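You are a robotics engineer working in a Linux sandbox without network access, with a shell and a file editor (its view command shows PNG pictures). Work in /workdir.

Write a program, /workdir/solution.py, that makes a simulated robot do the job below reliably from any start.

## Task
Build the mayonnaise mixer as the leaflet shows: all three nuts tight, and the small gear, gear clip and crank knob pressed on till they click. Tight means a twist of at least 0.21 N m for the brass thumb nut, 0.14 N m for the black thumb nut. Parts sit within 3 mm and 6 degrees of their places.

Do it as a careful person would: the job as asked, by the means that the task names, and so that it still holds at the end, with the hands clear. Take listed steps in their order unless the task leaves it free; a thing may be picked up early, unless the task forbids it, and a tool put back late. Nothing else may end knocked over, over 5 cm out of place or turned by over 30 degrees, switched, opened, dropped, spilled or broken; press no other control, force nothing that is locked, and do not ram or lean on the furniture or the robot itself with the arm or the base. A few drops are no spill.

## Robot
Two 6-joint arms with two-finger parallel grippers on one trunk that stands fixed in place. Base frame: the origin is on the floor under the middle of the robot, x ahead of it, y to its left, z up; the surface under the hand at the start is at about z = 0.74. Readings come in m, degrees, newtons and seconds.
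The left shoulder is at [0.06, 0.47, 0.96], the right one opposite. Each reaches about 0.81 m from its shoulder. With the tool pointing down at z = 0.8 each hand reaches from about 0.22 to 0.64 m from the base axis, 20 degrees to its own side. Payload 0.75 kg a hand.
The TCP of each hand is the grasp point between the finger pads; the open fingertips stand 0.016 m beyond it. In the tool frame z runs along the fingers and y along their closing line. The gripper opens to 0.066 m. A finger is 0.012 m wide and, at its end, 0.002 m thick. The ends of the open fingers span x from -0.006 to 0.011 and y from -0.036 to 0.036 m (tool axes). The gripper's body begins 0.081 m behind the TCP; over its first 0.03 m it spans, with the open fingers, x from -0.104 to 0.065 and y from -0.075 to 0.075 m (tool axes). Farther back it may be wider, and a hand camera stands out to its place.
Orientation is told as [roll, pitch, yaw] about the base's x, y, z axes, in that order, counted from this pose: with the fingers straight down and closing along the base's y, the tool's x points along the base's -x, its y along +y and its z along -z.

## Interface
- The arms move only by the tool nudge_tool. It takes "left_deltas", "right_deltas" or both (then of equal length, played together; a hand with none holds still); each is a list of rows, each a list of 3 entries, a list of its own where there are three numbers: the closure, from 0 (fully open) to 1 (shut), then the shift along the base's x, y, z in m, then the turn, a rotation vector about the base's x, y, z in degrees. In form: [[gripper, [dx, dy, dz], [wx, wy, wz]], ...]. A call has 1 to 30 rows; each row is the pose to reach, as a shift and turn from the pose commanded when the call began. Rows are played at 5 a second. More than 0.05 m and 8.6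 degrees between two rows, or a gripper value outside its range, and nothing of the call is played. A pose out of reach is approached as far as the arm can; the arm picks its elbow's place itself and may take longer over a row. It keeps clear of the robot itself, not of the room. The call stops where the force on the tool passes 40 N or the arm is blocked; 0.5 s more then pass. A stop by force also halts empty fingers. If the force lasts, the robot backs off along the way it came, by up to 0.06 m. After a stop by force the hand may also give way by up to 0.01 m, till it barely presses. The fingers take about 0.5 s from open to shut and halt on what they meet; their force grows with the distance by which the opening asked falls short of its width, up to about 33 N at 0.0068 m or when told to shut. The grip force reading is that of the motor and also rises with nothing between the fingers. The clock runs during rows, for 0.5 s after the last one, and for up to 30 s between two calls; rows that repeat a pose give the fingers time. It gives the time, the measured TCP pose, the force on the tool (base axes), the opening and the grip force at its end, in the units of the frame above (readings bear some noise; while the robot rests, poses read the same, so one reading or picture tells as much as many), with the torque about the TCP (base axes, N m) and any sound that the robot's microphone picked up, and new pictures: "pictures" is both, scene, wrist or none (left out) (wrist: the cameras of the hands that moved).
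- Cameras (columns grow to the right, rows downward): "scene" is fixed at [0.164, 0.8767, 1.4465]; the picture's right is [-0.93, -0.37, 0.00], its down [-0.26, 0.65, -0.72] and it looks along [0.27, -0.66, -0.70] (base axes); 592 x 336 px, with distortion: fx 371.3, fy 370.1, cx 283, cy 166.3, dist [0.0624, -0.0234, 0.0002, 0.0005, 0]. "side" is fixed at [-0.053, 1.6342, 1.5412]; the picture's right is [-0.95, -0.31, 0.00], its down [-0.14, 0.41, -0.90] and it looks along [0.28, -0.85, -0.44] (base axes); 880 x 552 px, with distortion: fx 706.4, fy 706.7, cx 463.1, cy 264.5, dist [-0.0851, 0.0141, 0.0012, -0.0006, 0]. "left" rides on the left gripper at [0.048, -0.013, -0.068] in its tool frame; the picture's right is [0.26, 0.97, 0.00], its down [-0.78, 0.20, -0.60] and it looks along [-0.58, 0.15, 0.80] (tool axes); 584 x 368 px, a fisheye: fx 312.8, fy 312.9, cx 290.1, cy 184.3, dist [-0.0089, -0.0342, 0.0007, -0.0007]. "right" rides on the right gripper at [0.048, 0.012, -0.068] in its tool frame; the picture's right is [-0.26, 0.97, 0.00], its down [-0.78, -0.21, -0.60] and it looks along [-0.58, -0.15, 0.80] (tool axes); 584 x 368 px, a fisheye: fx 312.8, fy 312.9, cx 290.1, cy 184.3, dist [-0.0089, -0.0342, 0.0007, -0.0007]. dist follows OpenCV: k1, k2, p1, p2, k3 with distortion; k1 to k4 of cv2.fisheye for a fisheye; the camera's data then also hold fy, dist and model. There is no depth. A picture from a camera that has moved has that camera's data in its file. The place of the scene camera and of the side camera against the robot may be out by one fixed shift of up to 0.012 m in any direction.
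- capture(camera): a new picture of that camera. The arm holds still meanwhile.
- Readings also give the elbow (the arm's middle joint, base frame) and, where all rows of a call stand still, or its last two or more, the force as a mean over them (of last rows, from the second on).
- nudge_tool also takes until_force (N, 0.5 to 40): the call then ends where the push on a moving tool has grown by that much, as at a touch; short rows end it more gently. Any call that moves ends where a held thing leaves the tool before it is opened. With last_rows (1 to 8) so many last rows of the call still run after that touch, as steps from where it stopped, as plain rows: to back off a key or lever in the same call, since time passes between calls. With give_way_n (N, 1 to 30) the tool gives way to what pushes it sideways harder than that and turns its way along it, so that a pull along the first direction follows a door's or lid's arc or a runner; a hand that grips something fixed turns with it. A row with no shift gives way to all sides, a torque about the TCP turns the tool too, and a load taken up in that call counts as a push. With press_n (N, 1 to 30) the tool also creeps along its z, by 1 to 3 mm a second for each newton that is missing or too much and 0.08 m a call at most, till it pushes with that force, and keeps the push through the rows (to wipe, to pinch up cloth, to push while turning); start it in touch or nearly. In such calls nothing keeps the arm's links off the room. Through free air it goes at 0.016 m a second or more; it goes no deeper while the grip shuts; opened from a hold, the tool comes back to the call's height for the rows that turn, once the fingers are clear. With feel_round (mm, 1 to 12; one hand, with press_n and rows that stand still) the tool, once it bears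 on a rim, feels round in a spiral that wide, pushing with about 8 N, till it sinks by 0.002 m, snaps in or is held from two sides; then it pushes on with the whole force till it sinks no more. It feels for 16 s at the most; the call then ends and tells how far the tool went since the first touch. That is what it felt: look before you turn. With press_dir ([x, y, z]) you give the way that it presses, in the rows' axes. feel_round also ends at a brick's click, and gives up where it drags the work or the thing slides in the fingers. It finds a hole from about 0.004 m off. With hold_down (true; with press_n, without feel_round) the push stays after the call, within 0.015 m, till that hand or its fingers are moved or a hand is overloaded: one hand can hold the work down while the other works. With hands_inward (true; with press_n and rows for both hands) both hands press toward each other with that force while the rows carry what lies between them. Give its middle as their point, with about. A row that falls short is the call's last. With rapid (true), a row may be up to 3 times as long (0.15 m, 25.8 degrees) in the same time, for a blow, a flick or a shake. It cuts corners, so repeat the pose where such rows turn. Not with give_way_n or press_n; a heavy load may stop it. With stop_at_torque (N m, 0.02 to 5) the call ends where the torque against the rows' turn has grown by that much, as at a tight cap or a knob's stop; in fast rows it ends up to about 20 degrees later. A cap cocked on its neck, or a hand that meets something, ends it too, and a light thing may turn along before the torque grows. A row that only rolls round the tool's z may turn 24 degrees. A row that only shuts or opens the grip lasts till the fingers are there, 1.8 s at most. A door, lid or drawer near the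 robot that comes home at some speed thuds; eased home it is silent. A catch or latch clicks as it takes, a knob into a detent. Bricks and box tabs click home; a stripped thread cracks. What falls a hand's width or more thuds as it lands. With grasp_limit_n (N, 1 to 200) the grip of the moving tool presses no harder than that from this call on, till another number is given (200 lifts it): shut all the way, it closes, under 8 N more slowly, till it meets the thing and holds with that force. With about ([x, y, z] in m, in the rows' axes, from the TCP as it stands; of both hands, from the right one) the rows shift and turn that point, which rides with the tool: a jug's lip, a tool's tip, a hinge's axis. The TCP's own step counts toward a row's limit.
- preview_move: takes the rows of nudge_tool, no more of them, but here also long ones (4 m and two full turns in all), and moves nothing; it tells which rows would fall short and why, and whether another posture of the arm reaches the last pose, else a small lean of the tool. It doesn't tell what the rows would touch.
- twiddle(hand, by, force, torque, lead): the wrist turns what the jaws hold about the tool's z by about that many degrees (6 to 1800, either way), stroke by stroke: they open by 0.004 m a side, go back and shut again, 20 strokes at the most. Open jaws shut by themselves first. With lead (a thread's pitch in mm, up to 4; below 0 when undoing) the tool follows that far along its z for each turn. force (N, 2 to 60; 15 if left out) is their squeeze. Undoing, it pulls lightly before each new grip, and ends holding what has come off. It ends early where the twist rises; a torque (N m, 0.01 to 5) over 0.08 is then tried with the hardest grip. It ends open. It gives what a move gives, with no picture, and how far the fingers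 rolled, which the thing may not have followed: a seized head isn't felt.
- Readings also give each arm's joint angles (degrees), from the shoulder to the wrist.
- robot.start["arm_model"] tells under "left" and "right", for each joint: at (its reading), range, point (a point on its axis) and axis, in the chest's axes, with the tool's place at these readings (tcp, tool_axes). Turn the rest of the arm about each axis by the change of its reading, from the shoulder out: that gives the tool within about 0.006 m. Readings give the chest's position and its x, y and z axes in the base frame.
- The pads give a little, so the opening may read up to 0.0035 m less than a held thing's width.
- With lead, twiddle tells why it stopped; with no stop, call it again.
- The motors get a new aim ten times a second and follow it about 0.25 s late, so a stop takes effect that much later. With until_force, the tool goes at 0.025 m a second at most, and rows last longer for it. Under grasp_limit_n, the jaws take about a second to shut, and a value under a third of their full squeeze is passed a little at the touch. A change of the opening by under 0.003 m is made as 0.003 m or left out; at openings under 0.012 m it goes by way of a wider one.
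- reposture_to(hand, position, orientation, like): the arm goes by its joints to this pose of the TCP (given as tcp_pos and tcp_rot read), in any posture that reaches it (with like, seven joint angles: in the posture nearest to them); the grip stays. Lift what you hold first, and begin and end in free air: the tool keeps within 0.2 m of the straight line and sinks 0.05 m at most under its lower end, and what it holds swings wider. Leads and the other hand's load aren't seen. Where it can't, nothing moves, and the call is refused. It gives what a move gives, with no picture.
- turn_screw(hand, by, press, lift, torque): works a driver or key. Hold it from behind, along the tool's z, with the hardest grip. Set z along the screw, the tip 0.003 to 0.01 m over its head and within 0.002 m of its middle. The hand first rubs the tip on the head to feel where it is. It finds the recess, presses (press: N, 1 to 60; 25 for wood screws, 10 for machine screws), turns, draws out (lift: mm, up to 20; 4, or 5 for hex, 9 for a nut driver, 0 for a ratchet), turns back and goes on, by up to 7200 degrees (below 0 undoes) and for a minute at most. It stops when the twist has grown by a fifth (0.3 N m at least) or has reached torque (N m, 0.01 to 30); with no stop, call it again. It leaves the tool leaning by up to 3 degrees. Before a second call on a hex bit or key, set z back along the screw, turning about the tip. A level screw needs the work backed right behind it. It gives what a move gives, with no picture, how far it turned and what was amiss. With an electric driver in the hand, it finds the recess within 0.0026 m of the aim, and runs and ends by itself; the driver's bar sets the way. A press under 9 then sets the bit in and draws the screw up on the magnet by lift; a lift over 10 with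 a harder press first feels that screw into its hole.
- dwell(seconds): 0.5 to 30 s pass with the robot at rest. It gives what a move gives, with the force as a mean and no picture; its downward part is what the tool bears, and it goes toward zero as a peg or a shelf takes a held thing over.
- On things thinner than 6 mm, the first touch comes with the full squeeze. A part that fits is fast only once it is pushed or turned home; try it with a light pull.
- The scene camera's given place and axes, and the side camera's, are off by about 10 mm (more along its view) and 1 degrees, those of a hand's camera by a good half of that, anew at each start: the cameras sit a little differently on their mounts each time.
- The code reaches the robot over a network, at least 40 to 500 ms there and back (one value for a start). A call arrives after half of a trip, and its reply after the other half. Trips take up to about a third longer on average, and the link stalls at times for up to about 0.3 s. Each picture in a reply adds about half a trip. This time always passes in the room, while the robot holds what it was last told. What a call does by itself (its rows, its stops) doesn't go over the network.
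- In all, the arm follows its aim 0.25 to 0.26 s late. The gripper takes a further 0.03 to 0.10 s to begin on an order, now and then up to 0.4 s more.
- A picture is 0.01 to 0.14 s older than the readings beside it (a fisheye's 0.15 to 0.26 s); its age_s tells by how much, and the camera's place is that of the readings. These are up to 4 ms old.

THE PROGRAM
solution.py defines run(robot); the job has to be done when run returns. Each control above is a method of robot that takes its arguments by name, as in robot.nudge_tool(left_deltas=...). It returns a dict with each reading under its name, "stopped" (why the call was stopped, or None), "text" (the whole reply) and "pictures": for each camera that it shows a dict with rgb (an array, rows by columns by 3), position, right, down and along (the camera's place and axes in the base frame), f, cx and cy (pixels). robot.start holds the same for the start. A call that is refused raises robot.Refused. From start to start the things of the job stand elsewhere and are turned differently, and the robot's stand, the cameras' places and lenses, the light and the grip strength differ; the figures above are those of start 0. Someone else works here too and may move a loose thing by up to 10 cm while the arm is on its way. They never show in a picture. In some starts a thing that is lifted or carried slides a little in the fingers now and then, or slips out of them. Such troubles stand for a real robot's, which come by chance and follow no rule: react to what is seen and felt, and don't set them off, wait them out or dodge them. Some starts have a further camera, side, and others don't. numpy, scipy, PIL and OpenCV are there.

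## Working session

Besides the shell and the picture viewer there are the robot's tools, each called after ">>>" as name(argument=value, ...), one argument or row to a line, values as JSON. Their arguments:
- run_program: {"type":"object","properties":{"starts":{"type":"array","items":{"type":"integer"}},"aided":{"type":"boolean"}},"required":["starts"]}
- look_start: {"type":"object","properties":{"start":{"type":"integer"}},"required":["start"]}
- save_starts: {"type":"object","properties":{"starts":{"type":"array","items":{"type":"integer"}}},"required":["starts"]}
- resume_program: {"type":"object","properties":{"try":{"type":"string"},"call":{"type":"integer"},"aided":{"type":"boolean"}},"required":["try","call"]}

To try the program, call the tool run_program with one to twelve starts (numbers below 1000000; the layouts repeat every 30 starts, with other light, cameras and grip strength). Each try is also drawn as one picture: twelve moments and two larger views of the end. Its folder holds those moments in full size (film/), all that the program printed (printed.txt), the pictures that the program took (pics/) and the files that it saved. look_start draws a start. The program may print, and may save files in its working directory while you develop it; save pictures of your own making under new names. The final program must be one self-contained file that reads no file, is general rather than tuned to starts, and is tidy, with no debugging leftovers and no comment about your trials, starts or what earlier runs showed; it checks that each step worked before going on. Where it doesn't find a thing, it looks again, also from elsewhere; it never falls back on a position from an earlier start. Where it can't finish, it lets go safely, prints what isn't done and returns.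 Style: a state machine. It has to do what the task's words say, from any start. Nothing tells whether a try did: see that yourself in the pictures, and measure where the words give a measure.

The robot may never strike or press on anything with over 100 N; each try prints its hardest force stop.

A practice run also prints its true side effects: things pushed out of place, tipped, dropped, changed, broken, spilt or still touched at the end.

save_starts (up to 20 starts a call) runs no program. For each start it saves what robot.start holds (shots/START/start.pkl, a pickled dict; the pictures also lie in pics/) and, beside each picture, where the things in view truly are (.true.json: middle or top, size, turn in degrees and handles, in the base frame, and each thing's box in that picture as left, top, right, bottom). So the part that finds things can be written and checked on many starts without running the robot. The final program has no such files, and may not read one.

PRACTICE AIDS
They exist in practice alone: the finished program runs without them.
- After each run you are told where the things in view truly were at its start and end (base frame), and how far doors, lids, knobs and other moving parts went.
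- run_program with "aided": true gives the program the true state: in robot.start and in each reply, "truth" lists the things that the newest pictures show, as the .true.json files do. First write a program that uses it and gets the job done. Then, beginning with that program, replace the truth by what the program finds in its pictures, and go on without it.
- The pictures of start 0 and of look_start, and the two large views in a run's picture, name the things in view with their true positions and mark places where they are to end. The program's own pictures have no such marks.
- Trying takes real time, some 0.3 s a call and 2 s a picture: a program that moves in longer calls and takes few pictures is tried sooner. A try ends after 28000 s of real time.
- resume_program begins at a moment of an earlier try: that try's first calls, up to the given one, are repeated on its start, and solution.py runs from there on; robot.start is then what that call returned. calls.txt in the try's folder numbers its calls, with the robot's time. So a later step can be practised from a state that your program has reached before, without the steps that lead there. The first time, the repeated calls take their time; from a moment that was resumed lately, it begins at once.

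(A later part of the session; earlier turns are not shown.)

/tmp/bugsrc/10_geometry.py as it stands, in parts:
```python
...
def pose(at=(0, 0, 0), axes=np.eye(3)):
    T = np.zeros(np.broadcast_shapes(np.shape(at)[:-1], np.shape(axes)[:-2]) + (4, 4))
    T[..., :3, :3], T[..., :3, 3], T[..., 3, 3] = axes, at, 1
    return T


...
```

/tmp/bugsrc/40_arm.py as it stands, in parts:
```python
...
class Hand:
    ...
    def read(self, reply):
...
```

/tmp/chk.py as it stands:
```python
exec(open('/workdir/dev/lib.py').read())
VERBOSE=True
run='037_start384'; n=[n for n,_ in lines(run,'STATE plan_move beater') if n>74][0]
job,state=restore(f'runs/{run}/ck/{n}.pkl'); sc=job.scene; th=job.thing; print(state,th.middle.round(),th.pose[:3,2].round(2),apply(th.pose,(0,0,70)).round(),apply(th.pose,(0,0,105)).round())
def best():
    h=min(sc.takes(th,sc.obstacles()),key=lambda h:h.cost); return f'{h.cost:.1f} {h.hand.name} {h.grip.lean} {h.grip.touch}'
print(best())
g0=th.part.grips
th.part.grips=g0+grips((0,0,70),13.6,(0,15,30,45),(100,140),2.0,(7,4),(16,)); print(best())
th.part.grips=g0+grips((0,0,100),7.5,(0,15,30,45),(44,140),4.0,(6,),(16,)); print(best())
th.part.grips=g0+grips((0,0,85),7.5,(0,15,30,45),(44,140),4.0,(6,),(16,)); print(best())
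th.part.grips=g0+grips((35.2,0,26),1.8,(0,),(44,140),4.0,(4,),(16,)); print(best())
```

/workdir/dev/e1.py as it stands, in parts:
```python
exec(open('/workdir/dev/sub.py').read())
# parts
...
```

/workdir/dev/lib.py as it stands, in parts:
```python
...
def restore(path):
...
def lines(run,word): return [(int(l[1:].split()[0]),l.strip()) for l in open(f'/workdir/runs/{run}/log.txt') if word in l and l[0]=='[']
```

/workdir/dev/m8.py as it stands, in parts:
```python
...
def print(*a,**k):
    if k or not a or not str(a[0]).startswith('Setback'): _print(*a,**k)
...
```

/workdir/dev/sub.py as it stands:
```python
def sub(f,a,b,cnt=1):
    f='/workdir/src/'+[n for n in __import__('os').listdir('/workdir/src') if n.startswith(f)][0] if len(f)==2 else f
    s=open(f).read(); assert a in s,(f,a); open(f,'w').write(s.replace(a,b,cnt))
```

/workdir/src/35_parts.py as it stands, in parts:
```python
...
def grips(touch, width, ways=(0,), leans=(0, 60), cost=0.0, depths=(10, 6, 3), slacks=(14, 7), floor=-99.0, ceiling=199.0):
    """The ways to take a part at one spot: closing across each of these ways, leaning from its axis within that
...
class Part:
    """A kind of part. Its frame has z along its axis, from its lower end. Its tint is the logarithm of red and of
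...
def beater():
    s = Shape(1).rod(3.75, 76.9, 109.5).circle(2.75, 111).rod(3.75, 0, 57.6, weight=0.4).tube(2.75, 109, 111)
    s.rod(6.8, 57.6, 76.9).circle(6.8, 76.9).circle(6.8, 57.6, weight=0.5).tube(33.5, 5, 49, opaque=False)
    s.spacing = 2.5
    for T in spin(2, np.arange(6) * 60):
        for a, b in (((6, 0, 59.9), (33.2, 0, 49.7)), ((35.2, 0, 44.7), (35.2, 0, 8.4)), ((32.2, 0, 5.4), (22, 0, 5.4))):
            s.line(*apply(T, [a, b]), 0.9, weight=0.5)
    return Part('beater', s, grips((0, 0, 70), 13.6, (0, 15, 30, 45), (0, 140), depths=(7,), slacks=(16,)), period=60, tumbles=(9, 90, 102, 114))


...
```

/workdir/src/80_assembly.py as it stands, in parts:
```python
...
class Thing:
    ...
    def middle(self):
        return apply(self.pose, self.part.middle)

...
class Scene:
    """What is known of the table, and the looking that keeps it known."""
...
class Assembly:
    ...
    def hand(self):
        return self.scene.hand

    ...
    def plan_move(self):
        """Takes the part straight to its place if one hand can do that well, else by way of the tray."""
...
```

```bash
cd /workdir; export OMP_NUM_THREADS=1 OPENBLAS_NUM_THREADS=1
cat > /tmp/chk2.py <<'E'
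exec(open('/workdir/dev/lib.py').read())
VERBOSE=True
Scene.use=lambda s,h: setattr(s,'hand',h)
run='037_start384'; n=[n for n,_ in lines(run,'STATE plan_move beater') if n>74][0]
for rests in [(0,),(0,90),(0,102),(0,114)]:
    job,state=restore(f'runs/{run}/ck/{n}.pkl'); sc=job.scene; th=job.thing
    th.part.rests=rests
    print(state,th.middle.round(),th.pose[:3,2].round(2),len(th.part.grips))
    t=time.time()
    try:
        s=job.plan_move(); print(rests,s.__name__,getattr(job,'stopover',None),sc.hand.name if sc.hand else None,job.grip.lean,job.goal[:3,3].round(),job.goal[:3,2].round(2),time.time()-t)
    except Trouble as e: print(rests,'T',e,time.time()-t)
E
python3 /tmp/chk2.py; cat src/80_assembly.py | head -330
```

```text
look_at_part [-39. 106.  32.] [-0.22 -0.97 -0.14] 140
(0,) make_room False left -44 [ 2. -1. 23.] [0. 0. 1.] 0.018734216690063477
look_at_part [-39. 106.  32.] [-0.22 -0.97 -0.14] 140
(0, 90) make_room False left -44 [ 2. -1. 23.] [0. 0. 1.] 0.01855158805847168
look_at_part [-39. 106.  32.] [-0.22 -0.97 -0.14] 140
(0, 102) make_room False left -44 [ 2. -1. 23.] [0. 0. 1.] 0.01973104476928711
look_at_part [-39. 106.  32.] [-0.22 -0.97 -0.14] 140
(0, 114) make_room False left -44 [ 2. -1. 23.] [0. 0. 1.] 0.019390106201171875
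# ----------------------------------------------------------------------------
# The job, as a state machine: each state is a method that gives the next one.
# ----------------------------------------------------------------------------
PITCH, THREAD = 1.25, 7.5    # of the nuts: how far they sink in a turn, and in all
FREE_TURN = 2070    # the degrees that a nut turns before it comes near its seat
TIGHT = {'brass nut': 0.21, 'black nut': 0.14}    # N m
SEARCH_ORDER = (('deck', 'large gear', 'collar', 'middle gear'), ('lemon dripper', 'oil dripper', 'knob', 'brass nut'),
                ('jar',), ('beater',), ('small gear', 'black nut', 'needle', 'clip'))
MOST_SETBACKS, MOST_STOPOVERS = 20, 10    # for one thing
MOST_PULL = 38.0    # how far the base may be drawn from where it stood


@dataclass(eq=False)
class Thing:
    """One of the kit's parts, and its step in the leaflet."""
    part: Part
    parent: object    # the thing that it sits on
    seat: np.ndarray    # its pose on that thing
    depth: float    # how far it slides on or in
    rise: float    # how far over its seat it is clear of everything
    joint: str
    pose: np.ndarray = None    # None while it is in a hand or hasn't been found
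    placed: bool = False
    fast: bool = False
    done: bool = False
    turned: float = 0.0
    stops: float = 0.0    # how often the twist has ended a stroke
    fell: bool = False
    setbacks: int = 0
    searches: int = 0
    tries: int = 0    # how often it was to be taken from where it is
    stopovers: int = 0
    misfits: int = 0    # how often it didn't go on
    doubts: int = 0    # how often it was found wanting in its place
    lost_at: np.ndarray = None    # where it was last known to be
    missed_at: tuple = ()    # the spots where it was looked for in vain
    missed_by: tuple = ()    # the tool poses in which the fingers failed to take it

    @property
    def place(self):
        return self.parent.pose @ self.seat

    @property
    def middle(self):
        return apply(self.pose, self.part.middle)

    @property
    def tilts(self):
        return self.part.tilts + (self.part.tumbles if self.fell or len(self.missed_at) + self.searches > 2 else ())


def kit():
    """The things in the order of the leaflet's steps."""
    def thing(name, parent, at, depth, joint='rest', rise=0):
        things.append(Thing(PARTS[name], parent, pose(at), depth, max(depth, rise) + 12, joint))
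        return things[-1]
    base = Thing(PARTS['base'], None, None, 0, 0, 'rest', np.eye(4), placed=True, fast=True, done=True)
    things = [base]
    jar = thing('jar', base, (0, 0, BASE_TOP), 5)
    thing('beater', jar, (0, 0, 5), 20.5)
    thing('collar', jar, (0, 0, 68), 7)
    deck = thing('deck', base, (0, 0, POST_TOP), 23)
    for at in POSTS[:2]:
        thing('brass nut', base, (*at, POST_TOP + 10), 11.1, 'screw')
    thing('small gear', deck, (0, 0, 10), 16, 'press')
    thing('middle gear', deck, (33.1, 0, 10), 18)
    thing('clip', deck, (33.1, 0, 20), 8, 'press')
    crank = thing('large gear', deck, (93.8, 0, 10), 32)
    thing('black nut', deck, (93.8, 0, 32), 10, 'screw')
    thing('knob', crank, (*CRANK_PIN, 10), 12.5, 'press')
    cups = [thing(name, deck, (-28, y, -1.3), 11.1) for name, y in (('oil dripper', 24), ('lemon dripper', -24))]
    for cup in cups:
        thing('needle', cup, (0, 0, 10), 14, rise=40)
    return things


def thread_height(nut):
    return nut.place[2, 3] + max(THREAD - PITCH * nut.turned / 360, 0)


class Scene:
    """What is known of the table, and the looking that keeps it known."""

    def __init__(self, robot):
        self.hands = [Hand(robot, name) for name in SIDE]
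        self.hand = self.hands[1]
        self.things = kit()
        self.base, self.deck, self.crank, self.knob = map(self.named, ('base', 'deck', 'large gear', 'knob'))
        self.clutter = upright(ROOM_FOR_PARTS, ROOM_FOR_LEAFLET)
        self.home = self.base.middle    # where the base stood at first
        self.slid = np.zeros(3)    # how far it has been drawn since the tray was last seen
        self.mixer_lost = False

    def named(self, name):
        return next(thing for thing in self.things if thing.part.name == name)

    def missing(self):
        return [thing for thing in self.things if thing.pose is None]

    def shapes(self, *but):
        return [(thing.part.shape, thing.pose) for thing in self.things if thing.pose is not None and thing not in but]

    def hiders(self, *but):
        return upright(*STANDS) + self.shapes(*but)

    def obstacles(self, *but):
        robot = pose(np.mean([hand.errors[:3] - hand.shoulder for hand in self.hands], 0))
        return upright(*SURFACES) + [(ROBOT_PLATE, robot)] + self.clutter + self.hiders(*but)

    def neighbours(self, thing, within):
        """The loose things next to one, the nearest first."""
        gaps = {other: distances(apply(other.pose, other.part.shape.skin), [(thing.part.shape, thing.pose)], within).min()
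                for other in self.things if other is not thing and other.pose is not None and not other.placed}
        return sorted((other for other in gaps if gaps[other] < within), key=gaps.get)

    def use(self, hand):
        """Makes room for that hand."""
        if self.hand is not hand:
            park(self.hand, self.obstacles())
        self.hand = hand

    def look_at(self, at, distance, count=1, steepness=0.85, but=None):
        """Pictures of a spot from several sides, as near to that distance as a hand can get."""
        obstacles, hiders = self.obstacles(), self.hiders(but)
        for further in (0, 45, 105, 180):
            for hand in sorted(self.hands, key=lambda hand: norm(hand.errors[:2] - at[:2]) - 120 * (hand is self.hand)):
                q, sides = lookouts(hand, at, distance + further, obstacles)
                if len(q) < 20:
                    continue
                self.use(hand)
                hidden = np.any([shape.hides(apply(inv(T), at + 200 * sides), apply(inv(T), at)) for shape, T in hiders], 0)
                views, cost = [], 5 * np.abs(sides[:, 2] - steepness) + 4 * hidden
                for _ in range(count):
                    if clearance(hand.tool[None], OPEN_GRIPPER, obstacles)[0] > 8:
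                        hand.set_opening(FULL_OPENING)
                    choice = np.argmin(cost + 0.3 * effort(hand, q))
                    views.append(look_from(hand, q[choice], obstacles))
                    cost += 3 * np.maximum(0, 1 - angle(sides, sides[choice]) / 45)
                return views
        return []

    def look_over(self, xs, ys, distance, steepness):
        """Pictures of the table at a grid of spots, from well above what may lie there."""
        known, self.clutter = self.clutter, self.clutter + upright(ROOM_FOR_PARTS)
        try:
            return [view for k, y in enumerate(ys[::-SIDE[self.hand.name]]) for x in xs[::(-1) ** k]
                    for view in self.look_at(np.array([x, y, 0]), distance, steepness=steepness)]
        finally:
            self.clutter = known

    def doubts_about(self, thing, T):
        """How much speaks against the thing being at that pose. The clutter, the deck's coloured rings and the tray's
        rim may deceive."""
        part, middle = thing.part, apply(T, thing.part.middle)
        decoys = self.clutter + [(cup.part.shape, cup.place) for cup in self.things if 'dripper' in cup.part.name and self.deck.placed]
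        doubts = sum(norm(middle - at) < 16 for at in thing.missed_at) + 2 * overlaps(part, T, decoys)
        return doubts + 0.5 * (off_tray(middle) > 70) + (part.name in DARK_PARTS and on_far_rim(middle))

    def has_room(self, part, T):
        """Whether no other thing is at that pose, nor a loose one at the tip of an upright needle."""
        loose = self.shapes(*(thing for thing in self.things if thing.placed))
        return not (overlaps(part, T, self.shapes()) or part.name == 'needle' and T[2, 2] > 0.9 and distances(T[None, :3, 3], loose, 15)[0] < 12)

    def find(self, charts, things):
        """Gives each of the things the best fit in the charts that no other thing has a better claim to. A weak fit
        has to wait for a second search, among fewer spots and more tilts."""
        for names, least in product(SEARCH_ORDER, (0.4, 0.2)):
            wanted, claims = [thing for thing in things if thing.part.name in names and thing.pose is None], []
            for part, thing in {thing.part: thing for thing in wanted}.items():
                count = sum(other.part is part for other in wanted) + len(thing.missed_at)
                tilts = thing.tilts if least > 0.3 else part.tilts + part.tumbles
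                for fit in (fit for chart in charts for fit in search_chart(chart, part, count, self.hiders() + self.clutter, tilts)):
                    claims.append((fit.score * 0.7 ** self.doubts_about(thing, fit.pose), part, rested(part, fit.pose, self.shapes())))
            for score, part, T in sorted(claims, key=lambda claim: -claim[0]):
                thing = next((thing for thing in wanted if thing.part is part and thing.pose is None), None)
                note('claim', part.name, score, apply(T, part.middle), bool(thing)) if score > least and self.has_room(part, T) else 0
                if thing and score > least and self.has_room(part, T):
                    thing.pose = T

    def search(self, things, around=None):
        """Looks for the things round a spot, or over the whole table."""
        if around is None:
            views = self.look_over((-125, 0, 140), np.linspace(-520, 580, 9), 250, (0.95, 0.85, 0.75)[things[0].searches % 3])
            low, high = (-203, -680), (340, 760)
        else:
            x, y, _ = around
            views = self.look_over((x - 55, x + 55), (y - 60, y + 60), 230, 1.0)
            low, high = (max(x - 170, -203), y - 170), (x + 170, y + 170)
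        charts = []
        if things[0].fell and self.deck.placed and (around is None or norm((around - self.deck.middle)[:2]) < 170):
            views += self.look_at(self.deck.middle, 220, 3, 0.95)
            charts += [Chart(views, (-130, -160), (150, 160), self.shapes(), DECK_TOP, height) for height in (9, 54)]
        charts += [Chart(views, low, high, self.shapes(), height=height) for height in (9, 58)]
        self.find(charts, things)

    def spot(self, thing, views, least=0.33):
        """Looks for a loose thing close to where it was last seen. False if it isn't there."""
        part, others = thing.part, self.hiders(thing)
        fit = best_fit(views, part, [(1.0, thing.pose)] + search_near(views, part, thing.middle, 14, others, thing.tilts), others)
        note('spot', part.name, fit.score, fit.count, apply(fit.pose, part.middle) - thing.middle, angle(fit.pose[:3, 2], Z), above_ground(part, fit.pose, others))
        if fit.score > least:
            thing.pose = rested(part, fit.pose, others)
        return fit.score > least

    def in_place(self, thing, views):
        """The fit of a thing that has been put in its place. A needle may lean any way in its dripper, and the knob
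        may have turned the crank."""
        guesses = [thing.pose]
        if thing.part.name == 'needle':
            guesses += list(thing.place @ spin(2, np.arange(0, 360, 60)) @ spin(1, 3.5))
        if thing is self.knob:
            guesses += list(self.crank.pose @ spin(2, np.arange(-24, 25, 6)) @ thing.seat)
        fit = max((refit(views, thing.part, T, self.hiders(thing), 2.5, 3) for T in guesses), key=lambda fit: fit.score)
        if thing is self.knob and fit.score > 0.4:
            self.turn_crank(apply(fit.pose, thing.part.middle))
        return fit

    def move_mixer(self, step):
        for thing in self.things:
            if thing.placed:
                thing.pose = step @ thing.pose

    def follow_mixer(self, views):
        """Allows for a slip of the base on the tray; the deck shows it best once it is on. False if it isn't seen."""
        root = self.deck if self.deck.done else self.base
        shape, others = root.part.shape, self.hiders(root)

        def best(starts, reach):
            fits = [fit_shape(views, shape, T, [4, 4, 1.5, 0.2, 0.2, 1.5], reach, others) for T in starts]
            return max(fits, key=lambda fit: fit.score)
        fit = max(best([root.pose], 8), best([root.pose], 18), key=lambda fit: fit.score)
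        if fit.score < 0.65:
            x, y, way = grid((-10, 0, 10), (-10, 0, 10), np.arange(-15, 16, 5))
            fit = best([fit.pose, best(root.pose @ shift(x, y) @ spin(2, way), 14).pose], 8)
        note('mixer', fit.score, fit.count, twist(fit.pose, root.pose), 'base', self.base.pose[:2, 3], heading(self.base.pose[:3, 0]))
        if fit.score < 0.5 or fit.count < 130:
            return False
        step = levelled(fit.pose) @ inv(levelled(root.pose))
        if np.linalg.norm(apply(step, BASE.skin) - BASE.skin, axis=1).max() > 1.8:
            self.move_mixer(step)
        for view in views:
            view.pose = root.pose @ inv(fit.pose) @ view.pose
        return True

    def follow_tray(self, views):
        """Allows for the tray having slid along with the base. False if it isn't seen."""
        fits = [fit_shape(views, TRAY, pose(share * self.slid), [8, 8, 1.5, 0.2, 0.2, 2], 14, self.shapes()) for share in np.linspace(0, 1, 5)]
        fit = max(fits, key=lambda fit: fit.score)
        note('tray', fit.score, fit.count, twist(fit.pose, np.eye(4)), self.slid)
        if fit.score > 0.4:
            self.move_tray(levelled(fit.pose))
        return fit.score > 0.4

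    def move_tray(self, step):
        """As places are told from the tray, it is all else that shifts."""
        back = inv(step)
        for hand in self.hands:
            hand.errors[:4] = *apply(back, hand.errors[:3]), hand.errors[3] + heading(back[:3, 0])
        for thing in self.things:
            if thing.pose is not None and (thing.placed or off_tray(thing.middle) > 0):
                thing.pose = back @ thing.pose
        self.clutter, self.home, self.slid = [(shape, back @ T) for shape, T in self.clutter], apply(back, self.home), np.zeros(3)

    def follow_crank(self, views):
        """Sees where the crank's pin is while that is bare, as the large gear is free to turn."""
        gear, others = self.crank, self.hiders(self.crank)
        if gear.placed and not self.knob.placed:
            fit = turned_to_pin(views, gear.part, refit(views, gear.part, gear.pose, others).pose, others)
            note('crank', fit.score, heading(fit.pose[:3, 0]), heading(gear.pose[:3, 0]))
            if fit.score > 0.4:
                gear.pose = gear.pose @ spin(2, heading(fit.pose[:3, 0]) - heading(gear.pose[:3, 0]))

    def turn_crank(self, toward):
        """Allows for the crank's pin having gone round to that point. Gives the pin's shift."""
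        before = self.knob.place[:3, 3]
        self.crank.pose = self.crank.pose @ spin(2, heading(apply(inv(self.crank.pose), toward)))
        return self.knob.place[:3, 3] - before

    def takes(self, thing, obstacles):
        """The holds that take the thing. One that is like a failed one costs more."""
        poses = thing.pose @ thing.part.spins
        tools = poses @ np.array([grip.pose for grip in thing.part.grips])[:, None]
        alike = sum((np.abs(tools[..., :3, 1] @ T[:3, 1]) > 0.92) & (tools[..., :3, 2] @ T[:3, 2] > 0.96) for T in thing.missed_by)
        return holds(self.hands, thing.part, poses, LIFT, obstacles, 0.5, 2.5 * alike)

    def can_take(self, thing, obstacles):
        return min(hold.cost for hold in self.takes(thing, obstacles)) < 12

    def pull_steps(self):
        """The shifts of the base that there is room for, beginning with none. The tray goes along for half the way at least."""
        loose = np.vstack([apply(T, shape.skin) for shape, T in self.hiders(*(thing for thing in self.things if thing.placed))])
        steps = spin(2, np.arange(90, 271, 5))[:, None, :3, 0] * np.arange(4, 2 * MOST_PULL, 2)[:, None]
        gap = min(distances(loose, base_among(self.shapes()), 10).min() - 1, 9)
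        room = np.array([[distances(loose - step / 2, base_among(self.shapes()), 10).min() > gap for step in row] for row in steps])
        near_home = np.linalg.norm(steps + self.base.middle - self.home, axis=2) < MOST_PULL
        return np.vstack([np.zeros(3), steps[np.cumprod(room, 1).astype(bool) & near_home]])

    def pull_for_crank(self):
        """The shift of the base that brings the crank's axle into easy reach. None if there is no need, or little to gain."""
        steps = self.pull_steps()
        axle = apply(self.base.pose, (*POSTS[2], 0)) + steps
        far = np.min([np.linalg.norm(axle[:, :2] - hand.errors[:2], axis=1) for hand in self.hands], 0)
        cost = np.maximum(far, EASY_REACH) + 0.2 * np.linalg.norm(steps, axis=1)
        return steps[cost.argmin()] if cost[0] > max(cost.min() + 10, HARD_REACH) else None

    def pull_from(self, thing):
        """The shift of the base that soonest lets the hands take a thing beside the tray. None if there is no such shift."""
        placed, steps = [other for other in self.things if other.placed], self.pull_steps()
        steps = steps[np.unique((steps @ spin(2, np.arange(90, 271, 15))[:, :3, 0].T).argmax(0))] if off_tray(thing.middle) > 0 else []
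        best = None
        for share in (1.0, 0.8, 0.6, 0.4):
            steps = [step for step in steps if self.can_take(
                thing, self.obstacles(*placed) + [(other.part.shape, pose(share * step) @ other.pose) for other in placed])]
            best = steps[len(steps) // 2] if steps else best
        return best


class Assembly:
    def __init__(self, robot):
        self.robot = robot
        self.scene = Scene(robot)
        self.step = self.scene.things[0]    # the thing whose turn it is
        self.thing = self.grip = self.taken = self.goal = None    # the thing in work, its grip, and where it comes from and goes to
        self.stopover = self.inspected = False
        self.mishaps = 0    # since the part in the hand was taken
        self.clicks = self.pulls = 0
        self.pull = None    # the shift that the base is to make
        self.stroke = 0, 0    # on a nut: where it begins, and its length

    @property
```

```bash
cd /workdir; sed -n 330,800p src/80_assembly.py
```

```text
    @property
    def hand(self):
        return self.scene.hand

    def run(self, state):
        while state:
            note('STATE', state.__name__, self.step.part.name)
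            checkpoint((self, state.__name__), state.__name__)
            try:
                state = state()
            except (Trouble, self.robot.Refused) as trouble:
                print(f'Setback: {trouble}.')
                note('SETBACK', trouble)
                self.step.setbacks += 1
                over = self.step.setbacks - MOST_SETBACKS
                state = self.recover if over < 0 else self.give_up if over < 3 else None

    # Getting to know the arms and the table

    def locate_mixer(self):
        """Finds the base roughly with all cameras. Before another look, one of the hands goes elsewhere."""
        hands, pictures = self.scene.hands, self.robot.start['pictures']
        if self.step.setbacks:
            park(hands[self.step.setbacks % 2], upright(*SURFACES, ROOM_FOR_PARTS))
            pictures = {name: self.robot.capture(camera=name)['pictures'][name] for name in pictures}
        origin = find_mixer(pictures.values())
        for hand in hands:
            hand.expect(origin)
        return self.calibrate_arms

    def calibrate_arms(self):
        for hand in self.scene.hands:
            self.scene.use(hand)
            calibrate(hand, self.scene.obstacles())
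        return self.survey

    def survey(self):
        scene = self.scene
        views = scene.look_over((-115, 105), np.linspace(-480, 540, 9), 260, 1.0)
        for hand in scene.hands:
            hand.cast[:] = colour_cast([view for view in views if view.hand is hand])
        charts, leaflet = [Chart(views, (-205, -580), (300, 720), scene.shapes(), height=height) for height in (9, 58)], find_leaflet(views)
        scene.clutter = upright(ROOM_FOR_LEAFLET) if leaflet is None else [(LEAFLET.shape, leaflet)]
        scene.find(charts, [thing for thing in scene.things if thing.part.name in SEARCH_ORDER[0]])
        scene.clutter += charts[0].cloth(scene.hiders())
        scene.find(charts, scene.missing())
        if scene.missing():
            scene.search(scene.missing())
        for first, second in zip(scene.things, scene.things[1:]):
            if first.part is second.part and second.pose is not None and first.middle[1] < second.middle[1]:
                first.pose, second.pose = second.pose, first.pose
        return self.choose_part

    # Finding the next part

    def choose_part(self):
        """The next part is that of the next step. Before the deck goes on, what it would shut in is moved."""
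        scene = self.scene
        waiting = [thing for thing in scene.things if not thing.done]
        if not waiting:
            return self.finish if self.inspected else self.inspect
        self.step = self.thing = step = waiting[0]
        if scene.mixer_lost:
            return self.find_base
        if self.wants_pull():
            return self.pull_base
        if step.placed:
            return self.check_part
        if step is scene.deck:
            mixer = [(BASE, scene.base.pose), (step.part.shape, step.place)]
            for thing in waiting[1:]:
                if thing.pose is not None and not thing.stopovers and distances(thing.middle[None], mixer[:1], 90)[0] < 80:
                    if not scene.can_take(thing, upright(*SURFACES) + mixer):
                        return self.set_aside(thing)
        return self.search_part if step.pose is None else self.look_at_part

    def set_aside(self, thing):
        self.thing = thing
        thing.stopovers += 1
        return self.look_at_part

    def look_at_part(self):
        """Looks closely at the part, and if it doesn't show, from further off, where the hand shades it less."""
        scene, thing = self.scene, self.thing
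        misses, thing.tries = len(thing.missed_at), thing.tries + 1
        for look in range(2 if thing.tries <= 4 else 0):
            steepness = (0.75, 0.85, 0.95)[(misses + thing.tries + look) % 3]
            views = scene.look_at(thing.middle, 125 + 50 * look + 0.43 * thing.part.size, 2, steepness, thing)
            if views and scene.spot(thing, views, 0.33 if look else max(0.33 - 0.02 * misses, 0.26)):
                for other in scene.neighbours(thing, 45):
                    if other.part.size < 200:
                        scene.spot(other, views)
                thing.lost_at = None
                return self.plan_move
        if thing.lost_at is None:
            thing.lost_at = thing.middle
        thing.missed_at, thing.pose, thing.tries = thing.missed_at + (thing.middle,), None, 0
        raise Trouble(f'the {thing.part.name} is not where it was')

    def search_part(self):
        """Looks round the spot where the part was, and every other time over the whole table."""
        scene, thing = self.scene, self.thing
        thing.searches += 1
        scene.search([thing], thing.lost_at if thing.searches % 2 else None)
        if thing.pose is None:
            raise Trouble(f'the {thing.part.name} is not to be seen')
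        return self.look_at_part

    # Shifting the base, where the hands lack reach or room

    def wants_pull(self, thing=None):
        """Whether to draw the base away from that thing, or else to bring the crank's end within reach."""
        if self.pulls > 3 or not (thing or self.step.part.name in ('large gear', 'black nut')):
            return False
        self.pull = self.scene.pull_from(thing) if thing else self.scene.pull_for_crank()
        return self.pull is not None

    def pull_base(self):
        """Draws the base a little nearer by one of its posts."""
        scene, base, grips = self.scene, self.scene.base, self.scene.base.part.grips
        self.pulls += 1
        ends = (base.pose, scene.obstacles()), (pose(self.pull) @ base.pose, scene.obstacles(*(thing for thing in scene.things if thing.placed)))
        costs = np.array([sum(grip_costs(hand, grips, T[None], 0, obstacles, 0.5)[:, 0] for T, obstacles in ends) for hand in scene.hands])
        costs += [grip.cost + angle((grip.touch - base.part.middle) * (1, 1, 0), self.pull) / 25 for grip in grips]
        k, choice = np.unravel_index(costs.argmin(), costs.shape)
        hand, grip = scene.hands[k], grips[choice]
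        note('pull', hand.name, self.pull, costs.min(), grip.touch, grip.lean, heading(grip.pose[:3, 2]))
        if np.isfinite(costs.min()):
            self.thing, self.grip = base, grip
            scene.use(hand)
            seen = grasp(hand, base.part, grip, base.pose, scene.obstacles(), scene.hiders(base))
            scene.slid, scene.mixer_lost = drag(hand, apply(inv(hand.tool) @ seen, grip.touch), self.pull), True
            scene.move_mixer(pose(scene.slid))
            work_fingers(hand, grip.opening)
            back_off(hand)
        return self.choose_part

    def find_base(self):
        scene, steepness = self.scene, (0.9, 0.8, 0.97)[self.step.setbacks % 3]
        if scene.slid.any() and not scene.follow_tray(scene.look_over((-20,), SIDE[self.hand.name] * np.array([220, 380]), 280, steepness)):
            raise Trouble('the tray is not where it was')
        views = scene.look_at(apply(scene.base.pose, (20, 0, POST_TOP)), 220, 2, steepness, scene.deck)
        if not scene.follow_mixer(views):
            raise Trouble('the mixer is not where it was')
        note('BASE', truth_of(self, scene.deck), yaw_of(scene.deck))
        scene.follow_crank(views)
        scene.mixer_lost = False
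        return self.choose_part

    # Moving it

    def goals_of(self, thing):
        """The poses that the thing may have in its place, and what speaks against each. The crank's pin is to
        point ahead as in the leaflet, unless that is too far for the hands."""
        if thing.part.name != 'large gear':
            return thing.place @ thing.part.spins, 0.0
        ways = np.arange(0, 360, 30)
        goals = thing.place @ spin(2, ways)
        far = np.min([np.linalg.norm(apply(goals, (*CRANK_PIN, 0))[:, :2] - hand.errors[:2], axis=1) for hand in self.scene.hands], 0)
        return goals, 7.0 * (ways > 0) + np.maximum(far - 735, 0) / 4

    def plan_move(self):
        """Takes the part straight to its place if one hand can do that well, else by way of the tray."""
        scene, thing, part = self.scene, self.thing, self.thing.part
        takes = scene.takes(thing, scene.obstacles())
        if not np.isfinite(min(hold.cost for hold in takes)):
            return self.make_room
        obstacles, direct = scene.obstacles(thing), np.inf
        if thing is self.step:
            goals, extra = self.goals_of(thing)
            extra = extra + np.array([[np.inf if grip.lean == ENDWISE else 0] for grip in part.grips])
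            gives = holds(scene.hands, part, goals, thing.rise, obstacles + [(part.shape, goals[0])], 1.0, extra)
            take, give = min(zip(takes, gives), key=lambda pair: pair[0].cost + pair[1].cost)
            direct, self.goal, self.stopover = take.cost + give.cost, give.pose, False
            note('plan', take.hand.name, direct, 'least', min(hold.cost for hold in takes), min(hold.cost for hold in gives), 'lean', take.grip.lean, take.grip.touch, take.grip.opening)
        else:
            gives = [Hold(grip.cost, hand, grip, None) for hand in scene.hands for grip in part.grips]
            obstacles += [(Shape().tube(90, 0, 160), shift(*at[:2])) for at in (scene.base.middle, self.step.middle)]
        ideal = min(hold.cost for hold in takes) + min(hold.cost for hold in gives)
        if direct > ideal + 3.5 + 3 * thing.stopovers and thing.stopovers < MOST_STOPOVERS:
            cost, first, rest = plan_stopover(part, takes, gives, scene.hiders(thing) + scene.clutter, obstacles)
            note('stopover', cost, first and (first.hand.name, first.grip.lean, rest[:3, 3].round(), angle(rest[:3, 2], Z).round()))
            if cost < direct + 2.5 - 3 * thing.stopovers:
                take, self.goal, self.stopover, direct = first, rest, True, cost
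        if not np.isfinite(direct):
            raise Trouble(f'there is no way to move the {part.name}')
        scene.use(take.hand)
        self.grip, thing.pose = take.grip, take.pose
        return self.take_part

    def make_room(self):
        """Sets aside a neighbour that keeps the fingers from the part, or draws the base away from it."""
        scene, thing = self.scene, self.thing
        near = [other for other in scene.neighbours(thing, 110) if other is not self.step and other.stopovers < 3]
        for group in [[other] for other in near] + [near[:2], near]:
            if group and scene.can_take(thing, scene.obstacles(*group)):
                for other in group:
                    if scene.can_take(other, scene.obstacles()):
                        return self.set_aside(other)
        if self.wants_pull(thing):
            thing.stopovers = 0
            return self.pull_base
        thing.tries += 1
        raise Trouble(f'there is no way to take the {thing.part.name}')

    def take_part(self):
        scene, thing, part, hand, grip = self.scene, self.thing, self.thing.part, self.hand, self.grip
        thing.missed_by += thing.pose @ grip.pose,
        self.taken = grasp(hand, part, grip, thing.pose, scene.obstacles(), scene.hiders(thing))
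        hand.load = part.shape, squared(inv(hand.tool) @ self.taken, grip)
        thing.pose, thing.missed_at, thing.searches, thing.tries = None, (), 0, 0
        lifted = shift(z=np.array([LIFT / 2, LIFT])) @ hand.tool
        overhung = thing.fell and clearance(lifted, gripper_points(hand.opening), scene.obstacles()).min() < 0
        go_straight(hand, hand.tool @ shift(z=-STANDOFF) if overhung else lifted[1], 8, rest=2, pictures='wrist')
        measure_load(hand, part, grip)
        thing.missed_by, self.mishaps = (), 0
        return self.put_down if self.stopover else self.carry_part

    def bring_over(self, goal, rise, higher=12):
        """Carries the part to that height over a pose, and sees how it is held then."""
        hand = self.hand
        travel(hand, hand.joints_for(tool_for(hand, goal, rise + higher)), self.scene.obstacles())
        for _ in range(3):
            go_straight(hand, tool_for(hand, goal, rise), 8, rest=2, pictures='wrist')
            if measure_load(hand, self.thing.part, self.grip) < 3:
                break

    def put_down(self):
        hand, goal = self.hand, self.goal
        self.bring_over(goal, 20)
        hand.steer(tool_for(hand, goal, 5), hand.load[1][:3, 3])
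        hand.steer(tool_for(hand, goal, -1), hand.load[1][:3, 3], 2.0, touching=True)
        if height_over(hand, goal) > 0.5:
            bear_down(hand, goal, 2.5)
        note('put down', twist(hand.tool @ hand.load[1], goal))
        self.thing.stopovers += self.thing is self.step
        self.let_go()
        return self.choose_part

    def carry_part(self):
        scene, thing, hand, grip = self.scene, self.thing, self.hand, self.grip
        (goals, extra), parent = self.goals_of(thing), thing.parent
        cost = access(hand, goals @ inv(hand.load[1]), grip.opening, thing.rise, scene.obstacles()) + extra
        unlike_plan = np.linalg.norm(goals[:, :3, 0] - self.goal[:3, 0], axis=1)
        seat = inv(parent.pose) @ goals[cost.argmin() if np.isfinite(cost.min()) else unlike_plan.argmin()]
        self.bring_over(parent.pose @ seat, thing.rise, 45 if thing.part.name == 'collar' else 12)
        if thing.misfits:
            scene.follow_mixer([hand.view()])
        fit = fit_shape([hand.view()], parent.part.shape, parent.pose, [1, 1, 0.3, 0.3, 0.3, 0.3], 6, scene.hiders(parent), pivot=seat[:3, 3])
        note('parent', fit.score, fit.count, twist(fit.pose @ seat, parent.pose @ seat))
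        self.goal = (fit.pose if fit.score > 0.35 else parent.pose) @ seat
        return self.fit_part

    # Fitting it

    def fit_part(self):
        scene, thing, hand = self.scene, self.thing, self.hand
        self.clicks = hand.clicks
        entered = THREAD + 1.4 if thing.joint == 'screw' else max(thing.depth - 3.3, 1.6)
        if not slide_on(hand, self.goal, thing.depth, entered + min(0.4 * thing.misfits, 1.2), 9 if thing is scene.knob else 6):
            thing.misfits += 1
            raise Trouble(f'the {thing.part.name} does not go on')
        if thing is scene.knob:
            self.goal = pose(scene.turn_crank((hand.tool @ hand.load[1])[:3, 3])) @ self.goal
        return {'rest': self.seat_part, 'press': self.press_part, 'screw': self.start_nut}[thing.joint]

    def let_go(self):
        hand = self.hand
        self.thing.pose, hand.load = hand.tool @ hand.load[1], None
        ease(hand)
        work_fingers(hand, self.grip.opening)
        back_off(hand)

    def seat_part(self):
        thing = self.thing
        push_home(self.hand, self.goal, 2.5)
        if height_over(self.hand, self.goal) > min(thing.depth / 2, 5.5):
            raise Trouble(f'the {thing.part.name} does not go home')
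        thing.placed = thing.fast = True
        self.let_go()
        return self.check_part

    def press_part(self):
        thing, hand = self.thing, self.hand
        push_home(hand, self.goal, 3.5)
        if height_over(hand, self.goal) > min(thing.depth / 2 + 0.5, 5.5):
            raise Trouble(f'the {thing.part.name} does not go home')
        thing.placed, thing.fast = True, press_down(hand, self.goal, np.arange(9, hand.squeeze, 4), self.clicks)
        self.let_go()
        thing.pose = self.goal
        return self.check_part

    def press_top(self):
        """Presses the part home with the fingertips, which takes no grip."""
        scene, thing = self.scene, self.thing
        top = thing.pose @ shift(z=thing.part.shape.skin[:, 2].max())
        tools, corners = pressing_tools(top)
        costs = (angle(tools[:, :3, 2], -Z) / 35) ** 2 + [access(hand, shift(z=3) @ tools, 3, 15, scene.obstacles()) for hand in scene.hands]
        k, choice = np.unravel_index(costs.argmin(), costs.shape)
        if not np.isfinite(costs.min()):
            raise Trouble(f'there is no way to press the {thing.part.name}')
        hand, tool, corner = scene.hands[k], tools[choice], corners[choice]
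        scene.use(hand)
        hand.set_opening(3)
        view = look_from(hand, hand.joints_for(shift(z=18) @ tool), scene.obstacles())
        fit = refit([view], thing.part, thing.pose, scene.hiders(thing), 1.0, 0.3)
        note('top', hand.name, angle(tool[:3, 2], -Z), fit.score, twist(fit.pose, thing.pose))
        tool = pose(fit.pose[:3, 3] - thing.pose[:3, 3]) @ tool
        hand.steer(shift(z=4) @ tool, corner)
        hand.settle(shift(z=4) @ tool, corner)
        hand.steer(tool, corner, 2.0, touching=True)
        hand.load = Shape(), pose(corner)
        try:
            thing.fast = press_down(hand, tool @ pose(corner), (5, 12, 18, 24, 30, 35), hand.clicks)
        finally:
            hand.load = None
        go_straight(hand, shift(z=25) @ hand.tool, 8)
        if not thing.fast:
            self.doubt('did not click', thing.pose)
        return self.check_part

    def start_nut(self):
        """Turns the nut onto its thread as far as the hand can from where it is."""
        thing, hand, goal = self.thing, self.hand, self.goal
        centre, G = shift(z=height_over(hand, goal)) @ goal, inv(hand.load[1])
        _, begin, length = best_stroke(hand, centre, G, self.grip.width, self.scene.obstacles())
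        thing.placed, thing.stops, thing.turned = True, 0, float(np.clip(length - begin % 360, 0, 180))
        note('first stroke', begin, length, thing.turned, height_over(hand, goal))
        if thing.turned:
            sweep(hand, centre, G, 0, -thing.turned, PITCH * thing.turned / 360, touching=True, push=hand.pushing(-2 * Z, hand.load[1][:3, 3]))
        self.let_go()
        thing.pose = shift(z=THREAD - PITCH * thing.turned / 360) @ goal
        return self.check_part

    def reach_for_nut(self):
        """Brings the fingers round the nut in the way that gives the best strokes."""
        scene, thing, part = self.scene, self.thing, self.thing.part
        if self.wants_pull():
            return self.pull_base
        obstacles, centre = scene.obstacles(thing), thing.pose
        hand, grip, (_, begin, length) = max(
            ((hand, grip, best_stroke(hand, centre, grip.pose, grip.opening, obstacles))
             for hand in scene.hands for grip in part.grips if grip.opening > grip.width + 10 and abs(grip.lean) < 80),
            key=lambda way: way[2][0] - 0.6 * way[1].cost + 0.2 * (way[0] is self.hand))
        note('strokes', hand.name, grip.lean, length, hand.joints_for(centre @ spin(2, np.array([begin, begin - length / 2, begin - length])) @ grip.pose)[:, 2])
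        if length < 20:
            raise Trouble(f'there is no room to turn the {part.name}')
        scene.use(hand)
        hand.set_opening(grip.opening)
        view = look_from(hand, hand.joints_for(centre @ spin(2, begin) @ grip.pose @ shift(z=-STANDOFF)), scene.obstacles())
        fit = refit([view], part, centre, scene.hiders(thing), 1.0, 0.5)
        note('nut', fit.score, twist(fit.pose, centre))
        self.goal = pose((*(fit.pose if fit.score > 0.3 else centre)[:2, 3], thread_height(thing)), centre[:3, :3])
        self.grip, self.stroke = grip, (begin, length)
        go_straight(hand, self.goal @ spin(2, begin) @ grip.pose, 6)
        return self.turn_nut

    def turn_nut(self):
        """Makes one stroke. The nut is tight once the twist has ended several, or the fingers have long slid on it at
        their hardest grip. Near the seat the strokes are slow, since the hand swings back by what it overruns a stop,
        and the last motion is forward. If the nut draws the fingers aside, it is looked at anew."""
        thing, hand, grip, centre, (begin, length) = self.thing, self.hand, self.grip, self.goal, self.stroke
        tool = centre @ spin(2, begin) @ grip.pose
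        hand.settle(tool, (0, 0, 10), 2.0, 2, 3.0)
        work_fingers(hand, 0)
        if not holding(hand, grip):
            raise Trouble(f'the fingers missed the {thing.part.name}')
        centre[:2, 3] += 0.7 * tool[:2, 1] * apply(inv(tool) @ hand.tool, (0, 0, 10))[1]
        slow = thing.stops or thing.turned > FREE_TURN - 10
        stroke = min(length, 35 if slow else FREE_TURN - thing.turned)
        torque = TIGHT[thing.part.name] * (1.17 if thing.turned < FREE_TURN + 300 else 1.03) if slow else 0.16
        reply = sweep(hand, centre, grip.pose, begin, begin - stroke, PITCH * stroke / 360, 2.0 if slow else 7.8,
                      touching=True, stop_at_torque=torque)
        turned = wrap(begin - stroke / 2 - heading((inv(centre) @ hand.tool @ inv(grip.pose))[:3, 0])) + stroke / 2
        thing.turned += turned
        if 'torque' in (reply['stopped'] or ''):
            thing.stops += 1 if slow else 0.5
        elif thing.turned < FREE_TURN:
            thing.stops = 0
        thing.fast = thing.stops + (turned < 15) + max(thing.turned - FREE_TURN, 0) / 330 >= 3
        centre[2, 3] = thing.pose[2, 3] = thread_height(thing)
        note('stroke', turned, thing.turned, thing.stops, twist(hand.tool, centre @ spin(2, begin - turned) @ grip.pose)[:3], centre[:2, 3] - thing.pose[:2, 3], reply[hand.name + '_torque'][2], hand.squeeze, str(reply['stopped'])[:16], reply.get('heard', ''), yaw_of(thing))
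        if thing.fast:
            sweep(hand, centre, grip.pose, begin - turned, begin - turned - 6, pace=2.0, touching=True)
            note('last bit', hand.reply[hand.name + '_torque'][2], hand.reply.get('heard', ''), yaw_of(thing))
        work_fingers(hand, grip.opening)
        if thing.fast or norm(centre[:2, 3] - thing.pose[:2, 3]) > 5:
            back_off(hand)
            return self.check_part
        sweep(hand, centre, grip.pose, begin - turned, begin, pace=16, rapid=True)
        return self.turn_nut

    # Checking it

    def check_part(self):
        """Sees that the part is in its place; a click has told that already. One that isn't fast is made fast."""
        scene, thing, part = self.scene, self.thing, self.thing.part
        views = scene.look_at(thing.middle, 150 + 0.3 * part.size, 2, (0.8, 0.9, 0.7)[thing.setbacks % 3], thing)
        if thing is not scene.deck:
            scene.follow_mixer(views)
        scene.follow_crank(views)
        fit = scene.in_place(thing, views)
        off, tilt = fit.pose[:3, 3] - thing.place[:3, 3], angle(fit.pose[:3, 2], Z)
        note('CHECK', part.name, fit.score, fit.count, off, tilt, truth_of(self, thing))
        least, aside, lean = (0.38, 6.5, 9) if part.name == 'needle' else (0.3, 4.5, 6)
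        if thing.fast and thing.joint == 'press':
            off[:] = 0
        elif fit.score < least or norm(off[:2]) > aside or tilt > lean or off[2] > 3 + THREAD * (thing.joint == 'screw'):
            self.doubt('is not in its place', fit.pose if fit.score > least else None)
        elif thing.fast and off[2] > 3:
            thing.fast, thing.stops, thing.turned = False, 0, FREE_TURN - 360 * (off[2] - 2) / PITCH
            raise Trouble(f'the {part.name} is not down')
        thing.done = thing.fast
        off[2] *= not thing.fast
        thing.pose = thing.place if thing is scene.deck else pose(thing.place[:3, 3] + off) @ spin(2, heading(fit.pose[:3, 0]))
        return self.choose_part if thing.done else self.reach_for_nut if thing.joint == 'screw' else self.press_top

    def inspect(self):
        """The first needle stands loose while the second goes in beside it, so it is checked once more."""
        self.inspected, self.scene.named('needle').done = True, False
        return self.choose_part

    def doubt(self, fault, seen):
        """Has the mixer looked at anew, and a needle's dripper. A part that is found wanting twice is taken anew
        from where it is seen, and so is the needle that it held."""
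        scene, thing = self.scene, self.thing
        thing.doubts += 1
        scene.mixer_lost = thing is not scene.deck
        if thing.part.name == 'needle':
            thing.parent.done = False
        if thing.doubts % 2 == 0:
            for lost in [thing] + [other for other in scene.things if other.parent is thing and other.placed]:
                lost.lost_at, lost.fell = lost.middle, True
                lost.pose, lost.placed, lost.fast, lost.done = seen if lost is thing else None, False, False, False
        raise Trouble(f'the {thing.part.name} {fault}')

    # Setbacks, and the end

    def recover(self):
        """Gets the hand clear, and goes on from how things are."""
        scene, thing, hand = self.scene, self.thing, self.hand
        if thing is None:
            return self.locate_mixer
        if hand.load and holding(hand, self.grip) and not thing.placed:
            ease(hand)
            back_off(hand)
            self.mishaps += 1
            anew = self.mishaps % 3 == 0 or thing.part.name == 'needle' and thing.misfits
            return self.change_hold if anew else self.put_down if self.stopover else self.carry_part
        if hand.load:
            thing.fell, thing.lost_at = True, apply(hand.tool @ hand.load[1], thing.part.middle)
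        if hand.closure == 1:
            hand.load, thing.fell = None, True
            work_fingers(hand, self.grip.opening)
        if clearance(hand.tool[None], moving_points(hand), scene.obstacles())[0] < 15:
            back_off(hand)
        return self.choose_part

    def change_hold(self):
        """Has the part put down on a free spot to be taken anew, if the hand can get to one, and the mixer looked at."""
        scene, hand, part = self.scene, self.hand, self.thing.part
        poses = np.concatenate([resting_poses(part, tilt, scene.hiders() + scene.clutter).reshape(-1, 4, 4) for tilt in part.rests])
        costs = access(hand, poses @ inv(hand.load[1]), self.grip.opening, LIFT, scene.obstacles()) if len(poses) else [np.inf]
        if np.isfinite(min(costs)):
            self.goal, self.stopover, scene.mixer_lost = poses[np.argmin(costs)], True, True
        return self.put_down if self.stopover else self.carry_part

    def give_up(self):
        """Puts down what the hand holds: on a free spot, or else where it was taken."""
        hand = self.hand
        if hand.load and holding(hand, self.grip):
```

```bash
cd /workdir; export OMP_NUM_THREADS=1 OPENBLAS_NUM_THREADS=1
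sed -i 's/    th.part.rests=rests/    th.part.rests=rests; th.part.grips=beater().grips/' /tmp/chk2.py; python3 /tmp/chk2.py; sed -n 800,860p src/80_assembly.py
```

```text
look_at_part [-39. 106.  32.] [-0.22 -0.97 -0.14] 140
(0,) make_room False left -44 [ 2. -1. 23.] [0. 0. 1.] 0.021005630493164062
look_at_part [-39. 106.  32.] [-0.22 -0.97 -0.14] 140
(0, 90) make_room False left -44 [ 2. -1. 23.] [0. 0. 1.] 0.02135467529296875
look_at_part [-39. 106.  32.] [-0.22 -0.97 -0.14] 140
(0, 102) make_room False left -44 [ 2. -1. 23.] [0. 0. 1.] 0.01898646354675293
look_at_part [-39. 106.  32.] [-0.22 -0.97 -0.14] 140
(0, 114) make_room False left -44 [ 2. -1. 23.] [0. 0. 1.] 0.020987749099731445
        if hand.load and holding(hand, self.grip):
            back_off(hand)
            self.goal = self.taken
            self.change_hold()
            self.put_down()
        elif hand.closure == 1:
            hand.load = None
            work_fingers(hand, self.grip.opening)
            back_off(hand)
        return self.finish

    def finish(self):
        park(self.hand, self.scene.obstacles())


def run(robot):
    job = Assembly(robot)
    job.run(job.locate_mixer)
    left = [thing.part.name for thing in job.scene.things if not thing.done]
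    print('Not done: ' + ', '.join(left) + '.' if left else 'The mixer is built.')
```

```bash
cd /workdir; export OMP_NUM_THREADS=1 OPENBLAS_NUM_THREADS=1
python3 /tmp/chk.py
python3 - <<'E'
exec(open('/workdir/dev/sub.py').read())
sub('35',"""    return Part('beater', s, grips((0, 0, 70), 13.6, (0, 15, 30, 45), (0, 140), depths=(7,), slacks=(16,)), period=60, tumbles=(9, 90, 102, 114))""",
"""    from_above = grips((0, 0, 70), 13.6, (0, 15, 30, 45), (0, 92), depths=(7,), slacks=(16,))
    from_below = grips((0, 0, 70), 13.6, (0, 15, 30, 45), (100, 140), 2.0, (7, 4), (16,))
    return Part('beater', s, from_above + from_below, period=60, tumbles=(9, 90, 102, 114))""")
E
python3 /tmp/chk2.py
```

```text
look_at_part [-39. 106.  32.] [-0.22 -0.97 -0.14] [-42.  93.  30.] [-50.  60.  25.]
inf left 0 [ 0.  0. 70.]
4.6 left -100 [ 0.  0. 70.]
inf left 0 [ 0.  0. 70.]
inf left 0 [ 0.  0. 70.]
inf left 0 [ 0.  0. 70.]
look_at_part [-39. 106.  32.] [-0.22 -0.97 -0.14] 188
plan left inf least 4.6 1.71 lean 0 [ 0.  0. 70.] 29.6
stopover inf None
(0,) T there is no way to move the beater 0.29230570793151855
look_at_part [-39. 106.  32.] [-0.22 -0.97 -0.14] 188
plan left inf least 4.6 1.71 lean 0 [ 0.  0. 70.] 29.6
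stopover 14.28 ('left', -100, array([ 54., 294.,  34.]), np.float64(90.0))
(0, 90) take_part True left -100 [ 54. 294.  34.] [-0.5  -0.87  0.  ] 0.34597015380859375
look_at_part [-39. 106.  32.] [-0.22 -0.97 -0.14] 188
plan left inf least 4.6 1.71 lean 0 [ 0.  0. 70.] 29.6
stopover 13.92 ('left', 100, array([ 29., 159.,  43.]), np.float64(102.0))
(0, 102) take_part True left 100 [ 29. 159.  43.] [-0.49  0.85 -0.21] 0.3469240665435791
look_at_part [-39. 106.  32.] [-0.22 -0.97 -0.14] 188
plan left inf least 4.6 1.71 lean 0 [ 0.  0. 70.] 29.6
stopover 38.69 ('left', 100, array([ 46., 182.,  51.]), np.float64(114.0))
(0, 114) take_part True left 100 [ 46. 182.  51.] [-0.79  0.46 -0.41] 0.34734392166137695
```

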